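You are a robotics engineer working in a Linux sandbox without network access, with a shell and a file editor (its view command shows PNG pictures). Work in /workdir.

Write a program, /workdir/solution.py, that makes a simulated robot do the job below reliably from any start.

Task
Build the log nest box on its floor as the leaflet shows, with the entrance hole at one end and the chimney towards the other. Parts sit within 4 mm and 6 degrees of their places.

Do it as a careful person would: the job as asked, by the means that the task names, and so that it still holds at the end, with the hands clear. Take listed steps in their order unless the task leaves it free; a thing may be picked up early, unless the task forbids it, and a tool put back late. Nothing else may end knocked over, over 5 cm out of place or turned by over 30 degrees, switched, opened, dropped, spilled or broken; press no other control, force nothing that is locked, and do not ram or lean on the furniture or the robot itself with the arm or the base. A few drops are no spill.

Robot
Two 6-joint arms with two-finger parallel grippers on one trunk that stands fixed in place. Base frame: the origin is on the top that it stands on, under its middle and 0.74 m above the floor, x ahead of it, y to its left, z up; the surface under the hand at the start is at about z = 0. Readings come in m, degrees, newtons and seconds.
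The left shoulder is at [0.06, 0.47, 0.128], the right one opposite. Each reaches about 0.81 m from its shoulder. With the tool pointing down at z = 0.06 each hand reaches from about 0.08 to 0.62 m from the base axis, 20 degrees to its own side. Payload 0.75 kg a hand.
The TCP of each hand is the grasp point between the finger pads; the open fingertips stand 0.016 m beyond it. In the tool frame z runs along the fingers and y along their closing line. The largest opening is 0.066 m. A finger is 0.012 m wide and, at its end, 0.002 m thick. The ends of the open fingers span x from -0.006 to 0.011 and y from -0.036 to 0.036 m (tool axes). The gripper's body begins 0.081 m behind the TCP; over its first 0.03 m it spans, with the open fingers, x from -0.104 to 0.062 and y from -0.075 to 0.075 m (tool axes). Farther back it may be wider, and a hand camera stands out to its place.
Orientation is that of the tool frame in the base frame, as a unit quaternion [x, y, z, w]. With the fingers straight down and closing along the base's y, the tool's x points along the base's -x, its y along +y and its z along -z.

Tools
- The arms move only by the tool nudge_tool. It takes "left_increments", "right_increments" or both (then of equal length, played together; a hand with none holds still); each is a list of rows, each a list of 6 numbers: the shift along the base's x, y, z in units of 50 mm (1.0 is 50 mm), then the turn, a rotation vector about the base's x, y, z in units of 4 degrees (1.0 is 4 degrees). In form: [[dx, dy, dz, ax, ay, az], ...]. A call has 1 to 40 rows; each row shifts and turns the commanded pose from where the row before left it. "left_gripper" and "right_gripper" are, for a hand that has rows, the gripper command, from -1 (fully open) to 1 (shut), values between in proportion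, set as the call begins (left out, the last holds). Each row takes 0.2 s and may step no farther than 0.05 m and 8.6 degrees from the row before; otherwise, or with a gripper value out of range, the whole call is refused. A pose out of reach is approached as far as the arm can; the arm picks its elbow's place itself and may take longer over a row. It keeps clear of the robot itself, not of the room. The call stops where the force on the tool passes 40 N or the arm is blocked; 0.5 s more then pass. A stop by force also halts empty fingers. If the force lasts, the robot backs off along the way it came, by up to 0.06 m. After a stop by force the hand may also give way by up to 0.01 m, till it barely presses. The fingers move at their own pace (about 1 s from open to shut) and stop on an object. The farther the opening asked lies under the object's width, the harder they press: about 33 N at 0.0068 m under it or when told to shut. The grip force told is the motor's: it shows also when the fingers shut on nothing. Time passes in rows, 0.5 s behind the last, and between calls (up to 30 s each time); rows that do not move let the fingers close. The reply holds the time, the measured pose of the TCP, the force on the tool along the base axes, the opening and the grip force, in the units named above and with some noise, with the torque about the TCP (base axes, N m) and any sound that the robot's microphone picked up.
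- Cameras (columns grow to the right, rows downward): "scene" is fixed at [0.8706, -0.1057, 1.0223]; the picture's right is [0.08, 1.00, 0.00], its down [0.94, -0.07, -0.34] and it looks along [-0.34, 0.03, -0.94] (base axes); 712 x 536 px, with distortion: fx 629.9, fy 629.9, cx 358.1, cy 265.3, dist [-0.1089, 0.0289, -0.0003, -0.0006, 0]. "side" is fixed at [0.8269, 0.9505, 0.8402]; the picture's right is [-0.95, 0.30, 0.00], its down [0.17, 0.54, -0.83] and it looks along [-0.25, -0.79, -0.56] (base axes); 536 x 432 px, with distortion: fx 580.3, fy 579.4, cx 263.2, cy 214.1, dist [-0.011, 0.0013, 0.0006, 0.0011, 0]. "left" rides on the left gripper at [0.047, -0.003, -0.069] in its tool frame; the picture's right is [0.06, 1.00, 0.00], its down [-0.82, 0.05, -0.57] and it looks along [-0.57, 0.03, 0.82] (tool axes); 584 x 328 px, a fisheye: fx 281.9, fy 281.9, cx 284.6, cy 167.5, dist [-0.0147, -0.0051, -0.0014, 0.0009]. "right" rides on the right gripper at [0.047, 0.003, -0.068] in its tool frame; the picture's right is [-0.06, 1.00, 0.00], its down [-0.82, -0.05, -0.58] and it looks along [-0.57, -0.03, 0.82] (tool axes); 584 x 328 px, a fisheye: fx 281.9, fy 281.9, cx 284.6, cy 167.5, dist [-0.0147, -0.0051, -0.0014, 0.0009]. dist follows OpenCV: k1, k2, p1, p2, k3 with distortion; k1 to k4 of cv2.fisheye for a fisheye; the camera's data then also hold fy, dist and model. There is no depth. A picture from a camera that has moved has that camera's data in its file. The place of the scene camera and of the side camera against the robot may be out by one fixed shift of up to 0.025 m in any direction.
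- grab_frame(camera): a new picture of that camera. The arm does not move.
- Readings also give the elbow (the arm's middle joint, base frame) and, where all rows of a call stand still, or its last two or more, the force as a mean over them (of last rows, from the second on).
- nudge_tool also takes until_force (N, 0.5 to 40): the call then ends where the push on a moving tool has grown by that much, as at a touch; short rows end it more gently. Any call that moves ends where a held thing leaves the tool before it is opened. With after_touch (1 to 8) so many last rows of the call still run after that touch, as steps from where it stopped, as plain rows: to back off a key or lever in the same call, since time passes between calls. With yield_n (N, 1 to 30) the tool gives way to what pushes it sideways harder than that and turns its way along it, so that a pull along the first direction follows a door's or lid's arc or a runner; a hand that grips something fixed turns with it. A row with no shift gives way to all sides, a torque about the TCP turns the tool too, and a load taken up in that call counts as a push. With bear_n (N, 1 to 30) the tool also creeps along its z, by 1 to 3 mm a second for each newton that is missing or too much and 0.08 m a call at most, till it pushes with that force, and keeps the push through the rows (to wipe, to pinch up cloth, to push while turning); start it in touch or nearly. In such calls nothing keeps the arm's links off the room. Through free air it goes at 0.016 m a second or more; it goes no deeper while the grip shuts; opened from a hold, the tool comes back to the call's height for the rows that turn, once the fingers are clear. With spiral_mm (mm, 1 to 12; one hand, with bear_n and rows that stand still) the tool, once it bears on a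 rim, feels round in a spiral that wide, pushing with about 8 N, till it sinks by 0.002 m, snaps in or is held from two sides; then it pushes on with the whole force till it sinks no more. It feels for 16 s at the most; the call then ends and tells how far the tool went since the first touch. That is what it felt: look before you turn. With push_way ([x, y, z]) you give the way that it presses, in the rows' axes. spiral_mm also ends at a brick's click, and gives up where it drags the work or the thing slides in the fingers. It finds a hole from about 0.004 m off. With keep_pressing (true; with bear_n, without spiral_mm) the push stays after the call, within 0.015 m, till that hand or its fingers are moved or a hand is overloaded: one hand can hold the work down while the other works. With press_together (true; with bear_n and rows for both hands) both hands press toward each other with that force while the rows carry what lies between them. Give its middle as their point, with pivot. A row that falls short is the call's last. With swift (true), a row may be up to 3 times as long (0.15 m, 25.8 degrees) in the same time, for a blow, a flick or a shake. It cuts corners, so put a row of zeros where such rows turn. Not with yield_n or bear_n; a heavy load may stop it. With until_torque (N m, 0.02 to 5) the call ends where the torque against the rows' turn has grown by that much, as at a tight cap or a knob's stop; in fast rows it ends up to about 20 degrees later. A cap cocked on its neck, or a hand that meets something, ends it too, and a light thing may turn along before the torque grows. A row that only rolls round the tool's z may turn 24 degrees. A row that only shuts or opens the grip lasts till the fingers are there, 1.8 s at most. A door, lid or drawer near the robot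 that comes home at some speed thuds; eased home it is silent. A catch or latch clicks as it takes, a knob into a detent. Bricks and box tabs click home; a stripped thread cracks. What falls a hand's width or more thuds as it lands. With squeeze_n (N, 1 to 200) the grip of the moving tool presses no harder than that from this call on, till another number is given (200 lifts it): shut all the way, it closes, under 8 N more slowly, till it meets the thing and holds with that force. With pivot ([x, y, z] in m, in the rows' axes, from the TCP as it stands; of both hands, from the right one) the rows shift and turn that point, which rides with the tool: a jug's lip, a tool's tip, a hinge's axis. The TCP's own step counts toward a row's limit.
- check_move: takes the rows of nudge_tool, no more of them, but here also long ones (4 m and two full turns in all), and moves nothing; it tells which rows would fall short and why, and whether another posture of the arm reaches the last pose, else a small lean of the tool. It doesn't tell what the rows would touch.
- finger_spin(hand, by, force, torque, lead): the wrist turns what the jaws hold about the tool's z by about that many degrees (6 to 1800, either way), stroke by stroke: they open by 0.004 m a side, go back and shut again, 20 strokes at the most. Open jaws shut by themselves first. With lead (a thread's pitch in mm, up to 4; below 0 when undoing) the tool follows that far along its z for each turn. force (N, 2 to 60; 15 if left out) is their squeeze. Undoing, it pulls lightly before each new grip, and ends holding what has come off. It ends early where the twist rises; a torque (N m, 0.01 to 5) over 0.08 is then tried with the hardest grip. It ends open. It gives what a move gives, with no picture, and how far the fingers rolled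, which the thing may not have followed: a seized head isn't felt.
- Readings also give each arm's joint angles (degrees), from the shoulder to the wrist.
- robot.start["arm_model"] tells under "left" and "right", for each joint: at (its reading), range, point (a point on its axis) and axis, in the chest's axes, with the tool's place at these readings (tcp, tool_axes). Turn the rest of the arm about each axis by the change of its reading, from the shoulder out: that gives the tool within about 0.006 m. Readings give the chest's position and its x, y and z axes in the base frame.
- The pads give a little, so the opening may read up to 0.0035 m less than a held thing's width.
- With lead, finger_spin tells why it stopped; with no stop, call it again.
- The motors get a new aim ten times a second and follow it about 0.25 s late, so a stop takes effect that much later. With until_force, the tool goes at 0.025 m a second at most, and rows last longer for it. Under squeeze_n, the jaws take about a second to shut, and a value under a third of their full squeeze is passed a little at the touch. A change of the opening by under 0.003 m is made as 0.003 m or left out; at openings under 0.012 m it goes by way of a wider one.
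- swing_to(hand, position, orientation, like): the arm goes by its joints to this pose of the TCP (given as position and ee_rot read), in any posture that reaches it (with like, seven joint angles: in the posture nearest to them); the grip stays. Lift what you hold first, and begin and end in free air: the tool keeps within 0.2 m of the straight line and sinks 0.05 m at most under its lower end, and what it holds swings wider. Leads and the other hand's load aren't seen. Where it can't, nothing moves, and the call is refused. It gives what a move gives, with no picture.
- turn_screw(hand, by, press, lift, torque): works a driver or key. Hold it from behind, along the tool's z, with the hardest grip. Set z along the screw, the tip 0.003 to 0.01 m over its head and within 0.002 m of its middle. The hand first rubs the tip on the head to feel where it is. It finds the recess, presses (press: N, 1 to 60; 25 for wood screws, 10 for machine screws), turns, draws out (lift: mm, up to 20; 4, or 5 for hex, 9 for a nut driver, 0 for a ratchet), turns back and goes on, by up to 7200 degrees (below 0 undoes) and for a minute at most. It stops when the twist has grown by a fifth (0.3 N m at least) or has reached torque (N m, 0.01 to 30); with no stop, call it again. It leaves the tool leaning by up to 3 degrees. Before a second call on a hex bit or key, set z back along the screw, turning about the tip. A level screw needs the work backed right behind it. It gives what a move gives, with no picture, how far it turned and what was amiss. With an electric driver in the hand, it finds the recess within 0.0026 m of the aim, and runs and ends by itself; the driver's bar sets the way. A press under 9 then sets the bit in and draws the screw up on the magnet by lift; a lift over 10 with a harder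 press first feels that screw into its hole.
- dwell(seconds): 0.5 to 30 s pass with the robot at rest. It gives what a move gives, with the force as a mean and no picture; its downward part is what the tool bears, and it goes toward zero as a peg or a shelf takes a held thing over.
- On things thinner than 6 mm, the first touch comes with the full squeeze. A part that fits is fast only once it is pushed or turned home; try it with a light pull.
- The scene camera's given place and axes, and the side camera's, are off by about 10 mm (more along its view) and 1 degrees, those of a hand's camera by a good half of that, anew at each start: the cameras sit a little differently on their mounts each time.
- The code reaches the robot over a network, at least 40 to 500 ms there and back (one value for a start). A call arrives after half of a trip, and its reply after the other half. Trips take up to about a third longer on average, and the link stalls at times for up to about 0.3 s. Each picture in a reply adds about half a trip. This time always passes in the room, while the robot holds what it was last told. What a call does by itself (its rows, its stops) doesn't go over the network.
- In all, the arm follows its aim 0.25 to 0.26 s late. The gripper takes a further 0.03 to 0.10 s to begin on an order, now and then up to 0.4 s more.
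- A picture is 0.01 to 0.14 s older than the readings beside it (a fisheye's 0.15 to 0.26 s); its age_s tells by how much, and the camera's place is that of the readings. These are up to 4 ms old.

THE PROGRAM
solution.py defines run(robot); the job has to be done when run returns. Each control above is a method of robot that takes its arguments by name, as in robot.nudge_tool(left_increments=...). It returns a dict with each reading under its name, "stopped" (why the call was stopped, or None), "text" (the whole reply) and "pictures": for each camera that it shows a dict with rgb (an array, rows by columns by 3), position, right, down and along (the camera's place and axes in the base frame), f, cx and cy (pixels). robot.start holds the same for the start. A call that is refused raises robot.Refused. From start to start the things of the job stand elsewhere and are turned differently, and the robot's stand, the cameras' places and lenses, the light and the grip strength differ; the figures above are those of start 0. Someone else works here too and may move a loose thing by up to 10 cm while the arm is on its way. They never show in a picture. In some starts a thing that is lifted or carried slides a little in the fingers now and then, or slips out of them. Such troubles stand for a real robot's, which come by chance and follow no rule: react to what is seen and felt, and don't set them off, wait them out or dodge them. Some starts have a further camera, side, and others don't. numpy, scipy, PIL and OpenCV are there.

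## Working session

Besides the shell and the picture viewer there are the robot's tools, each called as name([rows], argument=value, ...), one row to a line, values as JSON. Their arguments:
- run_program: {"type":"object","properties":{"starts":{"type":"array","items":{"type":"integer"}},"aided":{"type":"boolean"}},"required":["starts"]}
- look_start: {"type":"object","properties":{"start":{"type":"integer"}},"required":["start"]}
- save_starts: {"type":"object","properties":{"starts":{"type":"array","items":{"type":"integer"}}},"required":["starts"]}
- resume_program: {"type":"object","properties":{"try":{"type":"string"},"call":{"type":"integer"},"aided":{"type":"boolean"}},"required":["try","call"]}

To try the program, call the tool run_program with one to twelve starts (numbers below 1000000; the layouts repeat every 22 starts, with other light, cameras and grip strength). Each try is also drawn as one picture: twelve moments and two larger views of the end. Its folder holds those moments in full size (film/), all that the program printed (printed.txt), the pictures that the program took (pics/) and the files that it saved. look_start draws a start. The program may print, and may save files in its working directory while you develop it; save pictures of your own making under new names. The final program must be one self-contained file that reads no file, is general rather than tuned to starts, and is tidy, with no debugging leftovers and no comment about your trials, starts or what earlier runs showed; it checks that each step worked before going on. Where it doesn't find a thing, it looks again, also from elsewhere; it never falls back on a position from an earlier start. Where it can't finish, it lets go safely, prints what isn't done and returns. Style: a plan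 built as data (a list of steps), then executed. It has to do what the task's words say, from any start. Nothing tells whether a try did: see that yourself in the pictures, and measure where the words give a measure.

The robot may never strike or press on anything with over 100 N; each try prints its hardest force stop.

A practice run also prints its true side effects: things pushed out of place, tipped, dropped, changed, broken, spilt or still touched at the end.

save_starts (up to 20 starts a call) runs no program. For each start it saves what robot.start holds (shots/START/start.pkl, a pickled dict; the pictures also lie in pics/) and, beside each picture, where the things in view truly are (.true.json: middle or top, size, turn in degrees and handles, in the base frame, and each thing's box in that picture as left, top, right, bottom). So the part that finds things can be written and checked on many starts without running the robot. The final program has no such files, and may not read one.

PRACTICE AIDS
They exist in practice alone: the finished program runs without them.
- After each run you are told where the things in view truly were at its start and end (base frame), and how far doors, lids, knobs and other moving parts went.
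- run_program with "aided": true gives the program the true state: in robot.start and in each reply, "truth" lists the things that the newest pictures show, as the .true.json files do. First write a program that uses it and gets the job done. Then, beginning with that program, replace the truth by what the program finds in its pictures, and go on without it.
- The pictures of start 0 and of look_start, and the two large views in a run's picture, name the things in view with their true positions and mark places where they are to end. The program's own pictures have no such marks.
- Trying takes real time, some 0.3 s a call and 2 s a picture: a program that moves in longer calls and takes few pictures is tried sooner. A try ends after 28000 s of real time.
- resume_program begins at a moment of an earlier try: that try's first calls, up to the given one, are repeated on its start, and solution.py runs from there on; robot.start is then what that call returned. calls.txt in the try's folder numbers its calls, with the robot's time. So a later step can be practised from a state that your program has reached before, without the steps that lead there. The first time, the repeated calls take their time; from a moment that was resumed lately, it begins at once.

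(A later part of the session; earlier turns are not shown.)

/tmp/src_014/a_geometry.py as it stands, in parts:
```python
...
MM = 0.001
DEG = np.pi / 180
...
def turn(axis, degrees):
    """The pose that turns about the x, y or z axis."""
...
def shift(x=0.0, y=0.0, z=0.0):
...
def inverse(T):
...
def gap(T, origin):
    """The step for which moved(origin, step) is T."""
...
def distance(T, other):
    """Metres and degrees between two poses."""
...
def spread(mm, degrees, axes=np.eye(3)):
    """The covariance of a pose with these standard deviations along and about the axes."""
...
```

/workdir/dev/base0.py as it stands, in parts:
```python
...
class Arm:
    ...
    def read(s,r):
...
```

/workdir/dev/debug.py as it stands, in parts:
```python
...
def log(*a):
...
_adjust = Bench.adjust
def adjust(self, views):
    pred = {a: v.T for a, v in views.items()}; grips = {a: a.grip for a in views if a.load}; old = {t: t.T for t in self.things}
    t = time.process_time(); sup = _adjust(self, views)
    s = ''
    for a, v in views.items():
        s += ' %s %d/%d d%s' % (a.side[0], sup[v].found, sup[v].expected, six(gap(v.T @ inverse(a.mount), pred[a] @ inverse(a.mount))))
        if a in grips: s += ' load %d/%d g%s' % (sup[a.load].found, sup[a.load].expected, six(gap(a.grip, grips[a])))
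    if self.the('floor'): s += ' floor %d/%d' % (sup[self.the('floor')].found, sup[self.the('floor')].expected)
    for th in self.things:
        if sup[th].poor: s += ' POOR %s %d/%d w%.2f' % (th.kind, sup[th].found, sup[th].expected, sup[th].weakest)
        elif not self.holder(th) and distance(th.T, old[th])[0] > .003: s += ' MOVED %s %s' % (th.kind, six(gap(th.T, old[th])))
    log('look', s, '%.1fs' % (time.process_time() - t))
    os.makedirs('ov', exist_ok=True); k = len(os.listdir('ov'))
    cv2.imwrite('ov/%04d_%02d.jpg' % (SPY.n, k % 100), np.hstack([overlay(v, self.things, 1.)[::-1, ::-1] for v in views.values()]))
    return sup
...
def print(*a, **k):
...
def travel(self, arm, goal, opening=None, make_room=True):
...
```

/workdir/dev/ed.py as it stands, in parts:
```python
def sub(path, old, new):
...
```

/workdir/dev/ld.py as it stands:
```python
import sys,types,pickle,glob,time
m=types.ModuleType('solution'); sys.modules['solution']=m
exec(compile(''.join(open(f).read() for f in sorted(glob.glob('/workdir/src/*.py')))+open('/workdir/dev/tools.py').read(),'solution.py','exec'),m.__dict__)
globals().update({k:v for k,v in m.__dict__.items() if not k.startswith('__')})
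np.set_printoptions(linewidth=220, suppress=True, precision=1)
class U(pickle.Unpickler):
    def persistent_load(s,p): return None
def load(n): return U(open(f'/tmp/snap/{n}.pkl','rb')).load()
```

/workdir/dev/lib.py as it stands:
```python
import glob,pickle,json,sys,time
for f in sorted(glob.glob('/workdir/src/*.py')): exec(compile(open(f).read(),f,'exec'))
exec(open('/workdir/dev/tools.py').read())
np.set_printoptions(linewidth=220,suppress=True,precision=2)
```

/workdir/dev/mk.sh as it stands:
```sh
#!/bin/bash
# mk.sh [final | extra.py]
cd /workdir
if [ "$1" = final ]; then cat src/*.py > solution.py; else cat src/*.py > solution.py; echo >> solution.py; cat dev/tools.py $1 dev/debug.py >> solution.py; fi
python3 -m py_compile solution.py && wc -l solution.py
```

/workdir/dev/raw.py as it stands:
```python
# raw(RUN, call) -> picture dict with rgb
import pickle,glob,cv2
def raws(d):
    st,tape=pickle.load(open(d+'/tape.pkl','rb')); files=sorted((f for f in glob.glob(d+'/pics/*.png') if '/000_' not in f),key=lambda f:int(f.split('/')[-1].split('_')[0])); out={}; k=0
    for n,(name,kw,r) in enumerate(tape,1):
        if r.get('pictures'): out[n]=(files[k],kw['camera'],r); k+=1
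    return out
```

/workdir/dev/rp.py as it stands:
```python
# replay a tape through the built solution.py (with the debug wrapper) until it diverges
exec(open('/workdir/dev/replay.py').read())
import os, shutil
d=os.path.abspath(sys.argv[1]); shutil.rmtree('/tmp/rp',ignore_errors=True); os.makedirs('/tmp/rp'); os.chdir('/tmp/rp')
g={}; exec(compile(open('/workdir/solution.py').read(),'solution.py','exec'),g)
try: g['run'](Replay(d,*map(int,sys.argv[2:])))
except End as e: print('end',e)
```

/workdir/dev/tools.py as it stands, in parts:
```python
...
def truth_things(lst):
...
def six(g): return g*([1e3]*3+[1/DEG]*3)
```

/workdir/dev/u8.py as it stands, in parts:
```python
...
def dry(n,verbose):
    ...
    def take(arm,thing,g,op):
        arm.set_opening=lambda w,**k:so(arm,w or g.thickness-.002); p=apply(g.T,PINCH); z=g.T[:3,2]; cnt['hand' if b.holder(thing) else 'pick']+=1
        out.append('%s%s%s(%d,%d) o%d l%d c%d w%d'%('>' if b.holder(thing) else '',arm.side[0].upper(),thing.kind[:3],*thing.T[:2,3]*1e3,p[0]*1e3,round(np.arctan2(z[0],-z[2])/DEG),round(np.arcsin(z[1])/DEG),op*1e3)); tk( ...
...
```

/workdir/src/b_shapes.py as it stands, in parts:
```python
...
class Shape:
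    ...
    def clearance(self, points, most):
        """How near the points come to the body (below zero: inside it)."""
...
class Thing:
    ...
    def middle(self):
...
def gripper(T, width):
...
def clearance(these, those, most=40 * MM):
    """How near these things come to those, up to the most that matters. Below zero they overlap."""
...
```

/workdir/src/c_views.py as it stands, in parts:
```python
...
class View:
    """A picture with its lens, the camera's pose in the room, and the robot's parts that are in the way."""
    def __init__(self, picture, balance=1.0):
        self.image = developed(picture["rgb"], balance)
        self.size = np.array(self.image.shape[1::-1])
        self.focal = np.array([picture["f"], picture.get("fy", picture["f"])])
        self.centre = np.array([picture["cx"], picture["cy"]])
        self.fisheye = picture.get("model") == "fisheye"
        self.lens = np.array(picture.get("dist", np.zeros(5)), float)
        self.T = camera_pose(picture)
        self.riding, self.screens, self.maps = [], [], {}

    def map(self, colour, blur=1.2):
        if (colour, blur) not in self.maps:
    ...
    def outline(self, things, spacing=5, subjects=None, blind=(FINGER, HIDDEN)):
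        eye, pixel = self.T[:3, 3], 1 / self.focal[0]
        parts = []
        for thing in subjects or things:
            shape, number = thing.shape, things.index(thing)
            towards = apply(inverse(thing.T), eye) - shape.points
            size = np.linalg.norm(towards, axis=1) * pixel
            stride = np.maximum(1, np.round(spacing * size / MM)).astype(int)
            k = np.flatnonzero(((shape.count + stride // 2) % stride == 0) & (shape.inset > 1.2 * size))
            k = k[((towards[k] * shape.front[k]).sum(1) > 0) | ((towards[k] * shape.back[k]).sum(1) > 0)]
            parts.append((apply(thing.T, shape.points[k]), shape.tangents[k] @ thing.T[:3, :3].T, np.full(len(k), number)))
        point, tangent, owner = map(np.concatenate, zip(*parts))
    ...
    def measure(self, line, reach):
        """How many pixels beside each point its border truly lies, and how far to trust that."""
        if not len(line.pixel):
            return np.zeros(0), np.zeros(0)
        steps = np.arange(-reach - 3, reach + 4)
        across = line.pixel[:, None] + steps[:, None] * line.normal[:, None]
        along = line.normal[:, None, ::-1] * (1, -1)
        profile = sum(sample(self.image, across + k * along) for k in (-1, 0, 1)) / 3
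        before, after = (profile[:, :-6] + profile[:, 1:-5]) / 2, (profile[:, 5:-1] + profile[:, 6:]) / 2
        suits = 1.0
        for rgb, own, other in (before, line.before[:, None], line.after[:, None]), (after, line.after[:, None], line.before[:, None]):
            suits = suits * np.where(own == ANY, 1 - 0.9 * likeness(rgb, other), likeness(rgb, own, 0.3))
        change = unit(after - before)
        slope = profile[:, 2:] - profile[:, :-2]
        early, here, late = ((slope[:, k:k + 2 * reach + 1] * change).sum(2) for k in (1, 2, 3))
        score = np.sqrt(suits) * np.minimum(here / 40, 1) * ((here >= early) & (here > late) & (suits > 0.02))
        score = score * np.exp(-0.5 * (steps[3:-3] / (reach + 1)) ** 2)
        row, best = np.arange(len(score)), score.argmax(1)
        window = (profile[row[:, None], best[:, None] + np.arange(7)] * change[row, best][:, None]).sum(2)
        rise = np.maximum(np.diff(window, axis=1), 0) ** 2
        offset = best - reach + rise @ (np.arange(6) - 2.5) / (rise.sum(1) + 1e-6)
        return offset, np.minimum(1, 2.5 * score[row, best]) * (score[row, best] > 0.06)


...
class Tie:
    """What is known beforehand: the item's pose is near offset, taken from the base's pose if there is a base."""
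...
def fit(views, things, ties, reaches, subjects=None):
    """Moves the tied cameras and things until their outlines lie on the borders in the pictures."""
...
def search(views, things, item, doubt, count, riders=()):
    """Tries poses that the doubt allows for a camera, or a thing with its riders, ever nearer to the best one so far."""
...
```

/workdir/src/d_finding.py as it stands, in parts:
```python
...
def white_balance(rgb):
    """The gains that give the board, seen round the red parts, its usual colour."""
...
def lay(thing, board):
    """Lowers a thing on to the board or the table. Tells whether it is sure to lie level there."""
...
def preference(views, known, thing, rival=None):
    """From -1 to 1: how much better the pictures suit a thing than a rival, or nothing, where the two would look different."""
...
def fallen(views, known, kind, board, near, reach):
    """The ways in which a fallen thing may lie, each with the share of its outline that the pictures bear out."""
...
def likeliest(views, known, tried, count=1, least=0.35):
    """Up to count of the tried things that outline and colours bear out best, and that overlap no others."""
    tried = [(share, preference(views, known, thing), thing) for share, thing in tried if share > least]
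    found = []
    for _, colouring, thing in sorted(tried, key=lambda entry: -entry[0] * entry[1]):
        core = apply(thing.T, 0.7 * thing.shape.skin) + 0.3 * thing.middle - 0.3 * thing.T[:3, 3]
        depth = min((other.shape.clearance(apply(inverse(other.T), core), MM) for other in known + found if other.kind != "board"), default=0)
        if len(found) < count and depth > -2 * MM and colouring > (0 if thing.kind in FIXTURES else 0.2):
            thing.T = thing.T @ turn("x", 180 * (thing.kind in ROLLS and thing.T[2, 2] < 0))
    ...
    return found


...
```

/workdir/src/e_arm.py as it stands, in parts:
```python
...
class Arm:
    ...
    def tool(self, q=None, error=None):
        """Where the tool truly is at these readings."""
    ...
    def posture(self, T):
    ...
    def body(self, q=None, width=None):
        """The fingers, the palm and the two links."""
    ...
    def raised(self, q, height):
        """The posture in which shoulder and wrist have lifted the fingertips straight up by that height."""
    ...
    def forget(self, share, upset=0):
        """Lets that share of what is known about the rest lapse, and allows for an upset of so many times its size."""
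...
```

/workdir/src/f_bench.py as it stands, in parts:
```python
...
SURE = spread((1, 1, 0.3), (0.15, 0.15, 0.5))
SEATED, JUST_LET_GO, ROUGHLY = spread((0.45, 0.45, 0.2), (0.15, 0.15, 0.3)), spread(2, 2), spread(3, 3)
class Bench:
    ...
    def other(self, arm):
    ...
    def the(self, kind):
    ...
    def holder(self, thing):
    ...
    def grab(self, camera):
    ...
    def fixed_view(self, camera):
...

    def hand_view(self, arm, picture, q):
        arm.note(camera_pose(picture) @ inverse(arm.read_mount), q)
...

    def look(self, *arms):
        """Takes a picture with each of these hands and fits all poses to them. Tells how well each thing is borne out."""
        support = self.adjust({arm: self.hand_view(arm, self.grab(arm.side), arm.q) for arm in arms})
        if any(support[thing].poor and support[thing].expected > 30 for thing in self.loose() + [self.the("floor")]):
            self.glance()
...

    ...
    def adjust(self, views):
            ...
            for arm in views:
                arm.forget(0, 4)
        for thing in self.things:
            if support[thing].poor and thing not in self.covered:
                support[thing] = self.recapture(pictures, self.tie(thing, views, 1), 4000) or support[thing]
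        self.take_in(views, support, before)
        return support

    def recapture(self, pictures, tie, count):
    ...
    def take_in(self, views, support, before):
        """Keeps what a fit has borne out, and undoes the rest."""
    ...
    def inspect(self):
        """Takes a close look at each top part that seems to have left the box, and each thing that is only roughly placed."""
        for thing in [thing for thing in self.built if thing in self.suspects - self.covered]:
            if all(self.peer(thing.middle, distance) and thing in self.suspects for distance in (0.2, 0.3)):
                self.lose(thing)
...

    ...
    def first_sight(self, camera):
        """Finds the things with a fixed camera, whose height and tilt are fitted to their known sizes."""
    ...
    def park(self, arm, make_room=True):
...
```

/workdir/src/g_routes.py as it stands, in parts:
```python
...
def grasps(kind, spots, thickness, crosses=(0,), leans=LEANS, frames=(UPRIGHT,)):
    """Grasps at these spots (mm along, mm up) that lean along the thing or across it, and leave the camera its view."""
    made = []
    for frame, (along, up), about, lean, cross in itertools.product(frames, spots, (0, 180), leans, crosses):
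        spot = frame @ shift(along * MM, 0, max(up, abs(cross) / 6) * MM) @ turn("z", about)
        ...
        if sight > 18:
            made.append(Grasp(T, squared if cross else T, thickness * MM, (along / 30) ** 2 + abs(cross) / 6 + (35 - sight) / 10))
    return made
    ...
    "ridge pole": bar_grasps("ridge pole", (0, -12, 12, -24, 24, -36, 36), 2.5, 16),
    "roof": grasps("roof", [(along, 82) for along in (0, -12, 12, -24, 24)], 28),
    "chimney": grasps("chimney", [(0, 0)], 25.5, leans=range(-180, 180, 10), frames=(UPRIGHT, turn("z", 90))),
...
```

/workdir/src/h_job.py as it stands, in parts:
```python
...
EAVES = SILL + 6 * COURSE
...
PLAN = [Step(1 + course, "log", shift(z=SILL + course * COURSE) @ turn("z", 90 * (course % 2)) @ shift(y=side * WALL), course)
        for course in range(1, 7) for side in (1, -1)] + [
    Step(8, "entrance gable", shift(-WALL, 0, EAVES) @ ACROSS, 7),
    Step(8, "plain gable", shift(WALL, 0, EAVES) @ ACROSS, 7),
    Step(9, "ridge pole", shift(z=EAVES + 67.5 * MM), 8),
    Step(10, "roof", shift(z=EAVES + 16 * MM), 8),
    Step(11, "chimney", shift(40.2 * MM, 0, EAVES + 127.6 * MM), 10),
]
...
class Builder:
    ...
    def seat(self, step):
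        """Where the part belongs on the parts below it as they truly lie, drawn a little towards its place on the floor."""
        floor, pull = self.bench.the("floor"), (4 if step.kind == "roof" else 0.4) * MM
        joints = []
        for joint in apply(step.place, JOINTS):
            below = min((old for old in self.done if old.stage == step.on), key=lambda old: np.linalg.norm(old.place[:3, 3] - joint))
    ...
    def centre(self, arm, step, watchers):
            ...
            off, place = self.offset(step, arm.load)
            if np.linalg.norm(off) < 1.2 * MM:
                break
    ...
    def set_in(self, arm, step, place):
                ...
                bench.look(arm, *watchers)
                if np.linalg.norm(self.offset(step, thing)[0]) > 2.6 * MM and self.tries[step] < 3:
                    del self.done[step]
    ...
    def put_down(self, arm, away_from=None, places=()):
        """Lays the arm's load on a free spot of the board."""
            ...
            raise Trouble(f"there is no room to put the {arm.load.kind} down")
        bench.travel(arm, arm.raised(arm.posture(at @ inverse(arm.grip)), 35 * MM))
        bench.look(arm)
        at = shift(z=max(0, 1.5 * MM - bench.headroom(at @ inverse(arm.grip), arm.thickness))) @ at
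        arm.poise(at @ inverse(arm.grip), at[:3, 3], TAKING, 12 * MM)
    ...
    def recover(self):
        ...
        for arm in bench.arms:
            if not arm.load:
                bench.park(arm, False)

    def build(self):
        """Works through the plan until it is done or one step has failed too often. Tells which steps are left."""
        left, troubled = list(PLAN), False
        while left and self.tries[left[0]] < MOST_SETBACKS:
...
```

```bash
cd /workdir; python3 - <<'E'
exec(open('dev/ed.py').read())
sub('c',"        self.riding, self.screens, self.maps = [], [], {}\n","        self.riding, self.screens, self.maps = [], [], {}\n        self.subjects, self.weight = None, 1.0\n")
sub('c',"        for thing in subjects or things:","        for thing in subjects or self.subjects or things:")
sub('c',"return offset, np.minimum(1, 2.5 * score[row, best])","return offset, self.weight * np.minimum(1, 2.5 * score[row, best])")
E
cat > dev/z6.py <<'E'
# accuracy of hands (+ scene) for the top part against the floor, right after letting go
exec(open('/workdir/dev/lib.py').read()); exec(open('/workdir/dev/raw.py').read())
class Rb:
    def grab_frame(s,camera): return {'pictures':{camera:s.pic}}
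OUT=[]
for d in sys.argv[1:]:
    st,tape=pickle.load(open(d+'/tape.pkl','rb')); R=raws(d); rb=Rb(); rb.start=st; b=Bench(rb); first=True
    pic=lambda n:{**R[n][2]['pictures'][R[n][1]],'rgb':cv2.imread(R[n][0])[...,::-1]}
    L=open(d+'/log.txt').read().split('\n'); steps=[(int(l[1:].split()[0]),int(l.split('STEP')[1].split()[0])) for l in L if 'STEP' in l]
    ends=[int(l[1:].split()[0])+1 for l in L if '=== END True' in l]
    bal={s:np.median([white_balance(pic(n)['rgb']) for n in [n for n in R if R[n][1]==s][:5]],0) for s in('left','right')}
    for n,(name,kw,r) in enumerate(tape,1):
        for a in b.arms:
            if a.side+'_joint angles' in r: a.q=a.zeros+a.signs*np.delete(r[a.side+'_joint angles'],2)*DEG; a.width=r[a.side+'_width']
        if n not in R or R[n][1]!='scene' or not(first or n in ends): continue
        rb.pic=pic(n)
        if first: b.first_sight('scene'); first=False; F0=b.the('floor').T; T0=[t for t in truth_things(r['truth']) if t.kind=='floor'][0].T; M=min((F0@turn('z',a)@inverse(T0) for a in(0,180)),key=lambda T:distance(T,np.eye(4))[1]); fix=[t for t in(b.the('board'),b.the('leaflet')) if t]; FT=[t.T for t in fix]; continue
        stage=[s for k,s in steps if k<n-1][-1]
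        if stage<7 or stage>10 or n-1 not in R or n-2 not in R: continue
        tr=truth_things(r['truth']); fl=[t for t in tr if t.kind=='floor']
        if not fl: continue
        fl=fl[0]; parts=sorted([t for t in tr if t is not fl and np.abs((inverse(fl.T)@t.T)[:2,3]).max()<.07],key=lambda t:t.middle[2]); rel={t:inverse(fl.T)@t.T for t in parts}
        if stage==10:
            g=sorted([t for t in parts if 'gable' in t.kind],key=lambda t:t.kind)
            if len(g)<2: continue
            u=np.sign(rel[g[1]][0,3]); c=(rel[g[0]]+rel[g[1]])[:2,3]/2
            rf=Thing('roof',fl.T@shift(*c,EAVES+16*MM)@turn('z',90-90*u)); rel[rf]=inverse(fl.T)@rf.T; parts.append(rf)
        for t in tr+parts[-1:]*(stage==10): t.T=M@t.T
        for t,T in zip(fix,FT): t.T=T
        th=fix+[fl]+parts; hv=[]
        for k in n-2,n-1:
            a=b.arms[R[k][1]=='right']; v=View(pic(k),bal[a.side]); v.riding=gripper(inverse(a.mount),a.width)[:2]; v.screens=b.other(a).body()
            search([v],th,v,spread(12,4),30000); s=fit([v],th,[Tie(v,v.T,spread(8,3))],(9,6,4,3,2))[v]
            hv.append((v,s.share))
        if min(s for v,s in hv)<.5: continue
        OUT.append(dict(name=d[-11:],stage=stage,hv=[v for v,s in hv],sv=b.fixed_view('scene'),fix=fix,fl=fl,parts=parts,rel=rel))
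        for v in OUT[-1]['hv']: v.maps={}
        OUT[-1]=pickle.dumps(OUT[-1])
pickle.dump(OUT,open('/tmp/z6_%s.pkl'%sys.argv[1][-2:],'wb')); print(len(OUT))
E
export OMP_NUM_THREADS=1; (python3 dev/z6.py runs/012_start0 runs/013_start{11,16,25,34,4,6} > /tmp/a1 2>&1 & python3 dev/z6.py runs/013_start9 runs/014_start{15,17,20,34} runs/016_start42 > /tmp/a2 2>&1; wait); cat /tmp/a1 /tmp/a2 | cut -c1-200
cat > dev/z7.py <<'E'
exec(open('/workdir/dev/lib.py').read())
res=collections.defaultdict(list)
for blob in pickle.load(open('/tmp/z6_t0.pkl','rb'))+pickle.load(open('/tmp/z6_t9.pkl','rb')):
  for w in eval(sys.argv[1]):
    o=pickle.loads(blob); fl,parts,rel=o['fl'],o['parts'],o['rel']; th=o['fix']+[fl]+parts; top=parts[-1]
    base={t:max([p for p in [fl]+parts if p.T[2,3]<t.T[2,3]-.005 and p.kind!='ridge pole'],key=lambda p:p.T[2,3]) for t in parts}
    sv=o['sv']; sv.subjects=[fl]+parts; sv.weight=w; vs=o['hv']+[sv]*(w>0)
    for it in range(3):
        ties=[Tie(v,v.T,spread(2,.4)) for v in o['hv']]+[Tie(sv,sv.T,spread(3,.2))]*(w>0)+[Tie(t,t.T,SURE) for t in o['fix']+[fl]]+[Tie(t,inverse(base[t].T)@t.T,JUST_LET_GO if t is top else SEATED,base[t]) for t in parts]
        sup=fit(vs,th,ties,(4,3,2,2))
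    e=fl.T[:3,:3]@((inverse(fl.T)@top.T)[:3,3]-rel[top][:3,3])*1e3; res[top.kind[-4:],w].append(e)
for k in sorted(res): e=np.array(res[k]); print(k,len(e),'mean',e.mean(0),'sd',e.std(0),'max',np.abs(e).max(0))
E
(python3 dev/z7.py '0,1' > /tmp/a1 2>&1 & python3 dev/z7.py '3,8' > /tmp/a2 2>&1; wait); cat /tmp/a1 /tmp/a2 | sort | cut -c1-200
```

```text
40
35
('able', 0) 24 mean [-0.25  0.23 -0.14] sd [0.59 0.73 0.65] max [1.41 1.51 1.78]
('able', 1) 24 mean [-0.16  0.14 -0.13] sd [0.56 0.77 0.58] max [1.1  2.33 1.59]
('able', 3) 24 mean [-0.08  0.01 -0.12] sd [0.51 0.86 0.54] max [1.04 2.73 1.28]
('able', 8) 24 mean [-0.05 -0.04 -0.08] sd [0.49 0.85 0.53] max [0.97 2.54 1.16]
('log', 0) 25 mean [-0.47 -0.05  0.27] sd [0.57 0.4  0.46] max [1.63 0.8  1.43]
('log', 1) 25 mean [-0.37 -0.07  0.22] sd [0.52 0.37 0.46] max [1.52 1.14 1.3 ]
('log', 3) 25 mean [-0.24 -0.09  0.14] sd [0.51 0.42 0.46] max [1.54 1.21 1.28]
('log', 8) 25 mean [-0.12 -0.11  0.06] sd [0.59 0.52 0.58] max [1.49 1.23 1.68]
('pole', 0) 13 mean [-0.64 -0.2  -0.06] sd [0.89 0.7  0.47] max [2.05 1.81 1.11]
('pole', 1) 13 mean [-0.66 -0.3  -0.04] sd [0.85 0.62 0.61] max [2.05 1.32 1.33]
('pole', 3) 13 mean [-0.65 -0.34 -0.09] sd [0.85 0.75 0.67] max [1.95 1.43 1.48]
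('pole', 8) 13 mean [-0.81 -0.37 -0.09] sd [1.18 0.8  0.73] max [3.84 1.93 1.68]
('roof', 0) 13 mean [-0.16  0.51 -0.6 ] sd [0.88 1.81 0.63] max [2.54 3.02 1.55]
('roof', 1) 13 mean [-0.17 -0.03 -0.82] sd [0.82 1.21 0.47] max [1.67 2.19 1.55]
('roof', 3) 13 mean [-0.19 -0.16 -0.94] sd [0.91 0.91 0.49] max [1.94 1.86 1.53]
('roof', 8) 13 mean [-0.18 -0.28 -1.02] sd [1.   0.9  0.55] max [1.96 1.75 1.97]
```

```bash
cd /workdir; python3 - <<'E'
exec(open('dev/ed.py').read())
sub('f','''        support = self.adjust({arm: self.hand_view(arm, self.grab(arm.side), arm.q) for arm in arms})
''','''        views = {arm: self.hand_view(arm, self.grab(arm.side), arm.q) for arm in arms}
        at_the_box = self.built and any(np.linalg.norm((arm.tool() - self.the("floor").T)[:2, 3]) < 0.12 for arm in arms)
        support = self.adjust(views, self.box_view() if at_the_box else None)
''')
sub('f','''    def hand_view(self, arm, picture, q):''','''    def box_view(self):
        """The box from above, which shows best how its parts stand over one another."""
        view = self.fixed_view("scene")
        view.subjects, view.weight = [*self.built, *(arm.load for arm in self.arms if arm.load)], 2.5
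        return view

    def hand_view(self, arm, picture, q):''')
sub('f','''    def adjust(self, views):''','''    def adjust(self, views, from_above=None):''')
sub('f','''        self.take_in(views, support, before)
        return support
''','''        self.take_in(views, support, before)
        return support
''')
sub('f','''                arm.forget(0, 4)
''','''                arm.forget(0, 4)
        if from_above and not any(support[thing].poor for thing in from_above.subjects if thing not in self.covered):
            fit(pictures + [from_above], self.things, [*ties.values(), Tie(from_above, from_above.T, spread(3, 0.2))], (4, 3, 2, 2))
''')
sub('f','''        for thing in [thing for thing in self.built if thing in self.suspects - self.covered]:
''','''        hidden = self.covered if self.the("roof") else self.suspects
        for thing in [thing for thing in self.built if thing in self.suspects - hidden]:
''')
sub('d','''        if len(found) < count and depth > -2 * MM and colouring''','''        if len(found) < count and (depth > -2 * MM or thing.kind == "roof") and colouring''')
sub('h','shift(z=EAVES + 16 * MM)','shift(z=EAVES + 15.3 * MM)')
sub('h','EAVES + 127.6 * MM','EAVES + 126.6 * MM')
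sub('h','''        floor, pull = self.bench.the("floor"), (4 if step.kind == "roof" else 0.4) * MM
        joints = []
''','''        floor, pull, joints = self.bench.the("floor"), 0.4 * MM, []
''')
sub('h','''            if np.linalg.norm(off) < 1.2 * MM:''','''            if np.linalg.norm(off) < 1.2 * MM or step.kind == "chimney":''')
sub('h','''> 2.6 * MM and self.tries[step] < 3:''','''> 2.6 * MM and self.tries[step] < 3 and step.kind != "chimney":''')
sub('h','''        bench.travel(arm, arm.raised(arm.posture(at @ inverse(arm.grip)), 35 * MM))
        bench.look(arm)
''','''        bench.travel(arm, arm.raised(arm.posture(at @ inverse(arm.grip)), 55 * MM))
        bench.look(arm)
        if distance(arm.load.T, at)[1] > 12:
            dangling = replace(arm.load)
            lay(dangling, bench.the("board"))
            at = dangling.T
''')
sub('h','''            if not arm.load:
                bench.park(arm, False)
''','''            if not arm.load:
                bench.park(arm, False)
        for arm in bench.arms:
            if arm.load and bench.look(arm)[arm.load].poor:
                self.put_down(arm)
''')
sub('/workdir/dev/debug.py','def adjust(self, views):','def adjust(self, views, above=None):')
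sub('/workdir/dev/debug.py','sup = _adjust(self, views)','sup = _adjust(self, views, above)')
sub('/workdir/dev/debug.py',"    s = ''\n","    s = ' +S' if above else ''\n")
E
cat > dev/z8.py <<'E'
exec(open('/workdir/dev/ld.py').read())
for n in 806,807:
    B=load('016_start500016_%d'%n); b=B.bench; v=b.overview; v.subjects=None; v.weight=1
    t=time.time(); tried=list(fallen([v],b.things,'roof',b.the('board'),b.the('board').middle,(.32,.62)))
    F=b.the('floor').T
    for s,x in tried: print(n,round(s,2),six(gap(inverse(F)@x.T,PLAN[-2].place)),round(preference([v],b.things,x),2),len(likeliest([v],b.things,[(s,x)])),'%.1fs'%(time.time()-t))
E
export OMP_NUM_THREADS=1 FROM=10; python3 dev/z8.py; (ALONG='(0,12,-12)' python3 dev/u8.py 0 1 6 8 12 > /tmp/a1 2>&1 &  ALONG='(0,16,-16)' python3 dev/u8.py 0 1 6 8 12 > /tmp/a2 2>&1; wait); cat /tmp/a1 /tmp/a2 | cut -c1-200
```

```text
806 0.76 [-0.4 -0.2  4.4  0.4  0.5  1.3] 0.78 1 1.2s
807 0.6 [   8.9   -0.1    1.7   -3.6    2.2 -178.1] 0.33 1 0.9s
0 left 0 {'pick': 2, 'hand': 1} Lroo(425,262) o-11 l50 c0 w52 >Rroo(329,-59) o12 l-20 c0 w52 Lchi(551,266) o0 l0 c-50 w49 cpu 19 sim 102
1 left 0 {'pick': 2, 'hand': 1} Lroo(427,260) o-12 l30 c0 w52 >Rroo(329,59) o11 l-50 c0 w52 Lchi(593,161) o0 l50 c0 w49 cpu 16 sim 92
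6 left 0 {'pick': 2, 'hand': 1} Lroo(421,255) o-12 l30 c0 w52 >Rroo(330,60) o11 l-50 c0 w52 Lchi(551,310) o0 l0 c50 w49 cpu 16 sim 96
8 left 0 {'pick': 2, 'hand': 1} Lroo(431,261) o-12 l30 c0 w52 >Rroo(330,0) o11 l-50 c0 w52 Lchi(560,335) o0 l-50 c0 w49 cpu 16 sim 95
12 left 0 {'pick': 2, 'hand': 1} Lroo(440,256) o-11 l50 c0 w52 >Rroo(330,-59) o12 l-20 c0 w52 Lchi(658,250) o0 l-40 c0 w49 cpu 17 sim 101
0 left 0 {'pick': 2, 'hand': 1} Lroo(425,262) o-16 l20 c0 w52 >Rroo(329,60) o16 l-50 c0 w52 Lchi(551,266) o0 l0 c-50 w49 cpu 18 sim 103
1 left 0 {'pick': 2} Lroo(427,260) o16 l-60 c0 w52 Lchi(593,161) o0 l50 c0 w49 cpu 16 sim 65
6 left 0 {'pick': 2, 'hand': 1} Lroo(421,255) o-16 l20 c0 w52 >Rroo(330,59) o16 l-50 c0 w52 Lchi(551,310) o0 l0 c50 w49 cpu 16 sim 95
8 left 0 {'pick': 2} Lroo(431,261) o16 l-60 c0 w52 Lchi(560,335) o0 l-50 c0 w49 cpu 16 sim 71
12 left 0 {'pick': 2, 'hand': 1} Lroo(440,256) o-16 l20 c0 w52 >Rroo(330,59) o16 l-50 c0 w52 Lchi(658,250) o0 l-40 c0 w49 cpu 16 sim 99
```

```bash
cd /workdir; python3 - <<'E'
exec(open('dev/ed.py').read())
sub('g','''    for frame, (along, up), about, lean, cross in itertools.product(frames, spots, (0, 180), leans, crosses):''','''    for frame, (along, up), about, lean, cross in itertools.product(frames, spots, (0, 180), leans, crosses):''')
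sub('g','''    made = []
''','''    made, off_centre = [], 14 if kind == "roof" else 30
''')
sub('g','(along / 30) ** 2 + abs','(along / off_centre) ** 2 + abs')
sub('g','''for along in (0, -12, 12, -24, 24)], 28)''','''for along in (0, -13, 13, -24, 24)], 28)''')
s=open('dev/u8.py').read()
s=s.replace("arm.set_opening=lambda w,**k:so(arm,w or g.thickness-.002);","h=b.holder(thing); h and out.append('gap%.0f'%(1e3*clearance(gripper(inverse(h.grip),h.thickness),gripper(g.T,op))))\n        arm.set_opening=lambda w,**k:so(arm,w or g.thickness-.002);")
open('dev/u8.py','w').write(s)
E
export OMP_NUM_THREADS=1 FROM=10; (python3 dev/u8.py $(seq 0 10) > /tmp/a1 2>&1 &  python3 dev/u8.py $(seq 11 21) > /tmp/a2 2>&1; wait); cat /tmp/a1 /tmp/a2 | sed "s/{.*}//; s/Lchi.*//; s/ c0 w52//g" | cut -c1-200; dev/mk.sh
```

```text
0 left 0  Lroo(425,262) o-13 l50 gap13 >Rroo(329,-60) o13 l-20 
1 left 0  Lroo(427,260) o24 l-60 
2 left 0  Lroo(427,261) o0 l-50 
3 left 0  Lroo(427,260) o-13 l30 gap12 >Rroo(330,59) o13 l-50 
4 left 0  Lroo(433,260) o24 l-60 
5 left 0  Lroo(427,260) o-13 l30 gap12 >Rroo(329,60) o13 l-50 
6 left 0  Lroo(421,255) o-13 l30 gap12 >Rroo(330,59) o13 l-50 
7 left 0  Lroo(434,262) o24 l-60 
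8 left 0  Lroo(431,261) o24 l-60 
9 left 0  Lroo(422,259) o24 l-60 
10 left 0  Lroo(427,259) o24 l-60 
11 left 0  Lroo(426,261) o0 l-40 
12 left 0  Lroo(440,256) o-13 l50 gap13 >Rroo(329,-59) o13 l-20 
13 left 0  Lroo(427,261) o-13 l30 gap12 >Rroo(329,59) o13 l-50 
14 left 0  Lroo(422,259) o-13 l30 gap12 >Rroo(330,59) o13 l-50 
15 left 0  Lroo(421,262) o-13 l50 gap13 >Rroo(330,-59) o13 l-20 
16 left 0  Lroo(419,213) o-13 l30 gap12 >Rroo(370,60) o13 l-50 
17 left 0  Lroo(421,262) o24 l-60 
18 left 0  Lroo(432,260) o24 l-60 
19 left 0  Lroo(426,261) o24 l-60 
20 left 0  Lroo(431,261) o24 l-60 
21 left 0  Lroo(429,262) o24 l-60 
2323 solution.py
```

```bash
cd /workdir; sed -i 's/14 if kind == "roof" else 30/10 if kind == "roof" else 30/' src/g_routes.py; export OMP_NUM_THREADS=1 FROM=10; (python3 dev/u8.py 0 1 2 4 7 8 9 10 > /tmp/a1 2>&1 &  python3 dev/u8.py 11 16 17 18 19 20 21 > /tmp/a2 2>&1; wait); cat /tmp/a1 /tmp/a2 | sed "s/{.*}//; s/Lchi.*//; s/ c0 w52//g" | cut -c1-200; dev/mk.sh; sed 's/^START = .*/START = 0/' -i /dev/null; timeout 200 python3 dev/rp.py runs/016_start42 60; tail -3 /tmp/rp/log.txt | cut -c1-200
```

```text
0 left 0  Lroo(425,262) o-13 l50 gap13 >Rroo(329,-60) o13 l-20 
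1 left 0  Lroo(427,260) o-13 l30 gap12 >Rroo(330,60) o13 l-50 
2 left 0  Lroo(427,261) o0 l-50 
4 left 0  Lroo(433,260) o-13 l30 gap12 >Rroo(329,0) o13 l-50 
7 left 0  Lroo(434,262) o-13 l30 gap12 >Rroo(330,59) o13 l-50 
8 left 0  Lroo(431,261) o-13 l30 gap12 >Rroo(330,0) o13 l-50 
9 left 0  Lroo(422,259) o-13 l30 gap12 >Rroo(329,0) o13 l-50 
10 left 0  Lroo(427,259) o-13 l30 gap12 >Rroo(329,59) o13 l-50 
11 left 0  Lroo(426,261) o0 l-40 
16 left 0  Lroo(419,213) o-13 l30 gap12 >Rroo(370,60) o13 l-50 
17 left 0  Lroo(421,262) o-13 l30 gap12 >Rroo(330,60) o13 l-50 
18 left 0  Lroo(432,260) o-13 l30 gap12 >Rroo(329,59) o13 l-50 
19 left 0  Lroo(426,261) o-13 l30 gap12 >Rroo(330,60) o13 l-50 
20 left 0  Lroo(431,261) o-13 l30 gap12 >Rroo(330,60) o13 l-50 
21 left 0  Lroo(429,262) o-13 l30 gap12 >Rroo(330,59) o13 l-50 
2323 solution.py
end diverged at 42: nudge_tool grab_frame
[36 120s] > watch right  
[37 126s]   move l 1 [-74.4  42.1 -48.8 -18.    0.6  51.1] err [-0.31 -0.46  1.18  0.23 -0.8   0.13]
[39 142s]   move r 4 [-35.5 -19.1  33.5  82.6 -16.1 204.1] err [-0.06  0.49  0.7   0.37  0.14 -0.  ]
sed: couldn't edit /dev/null: not a regular file
```

```bash
cd /workdir; cat > dev/z9.py <<'E'
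exec(open('/workdir/dev/ld.py').read()); exec(open('/workdir/dev/raw.py').read())
R=raws('/workdir/runs/016_start500016'); B=load('016_start500016_798'); b=B.bench
class Rb:
    def grab_frame(s,camera):
        n=max(k for k in R if R[k][1]==camera and k<=798); return {'pictures':{camera:{**R[n][2]['pictures'][camera],'rgb':cv2.imread(R[n][0])[...,::-1]}}}
b.robot=Rb(); a=b.arms[1]; print(a.load.kind,(a.tool()-b.the('floor').T)[:3,3]*1e3)
t=time.time(); s=b.adjust({a:b.hand_view(a,b.grab('right'),a.q)},b.box_view()); print(s[a.load].share,time.time()-t); s=b.look(a); print(s[a.load].share)
E
python3 dev/z9.py
```

```text
roof [-17.1   3.6 243.9]
0.8466898954703833 0.6856265068054199
0.8466898954703833
```

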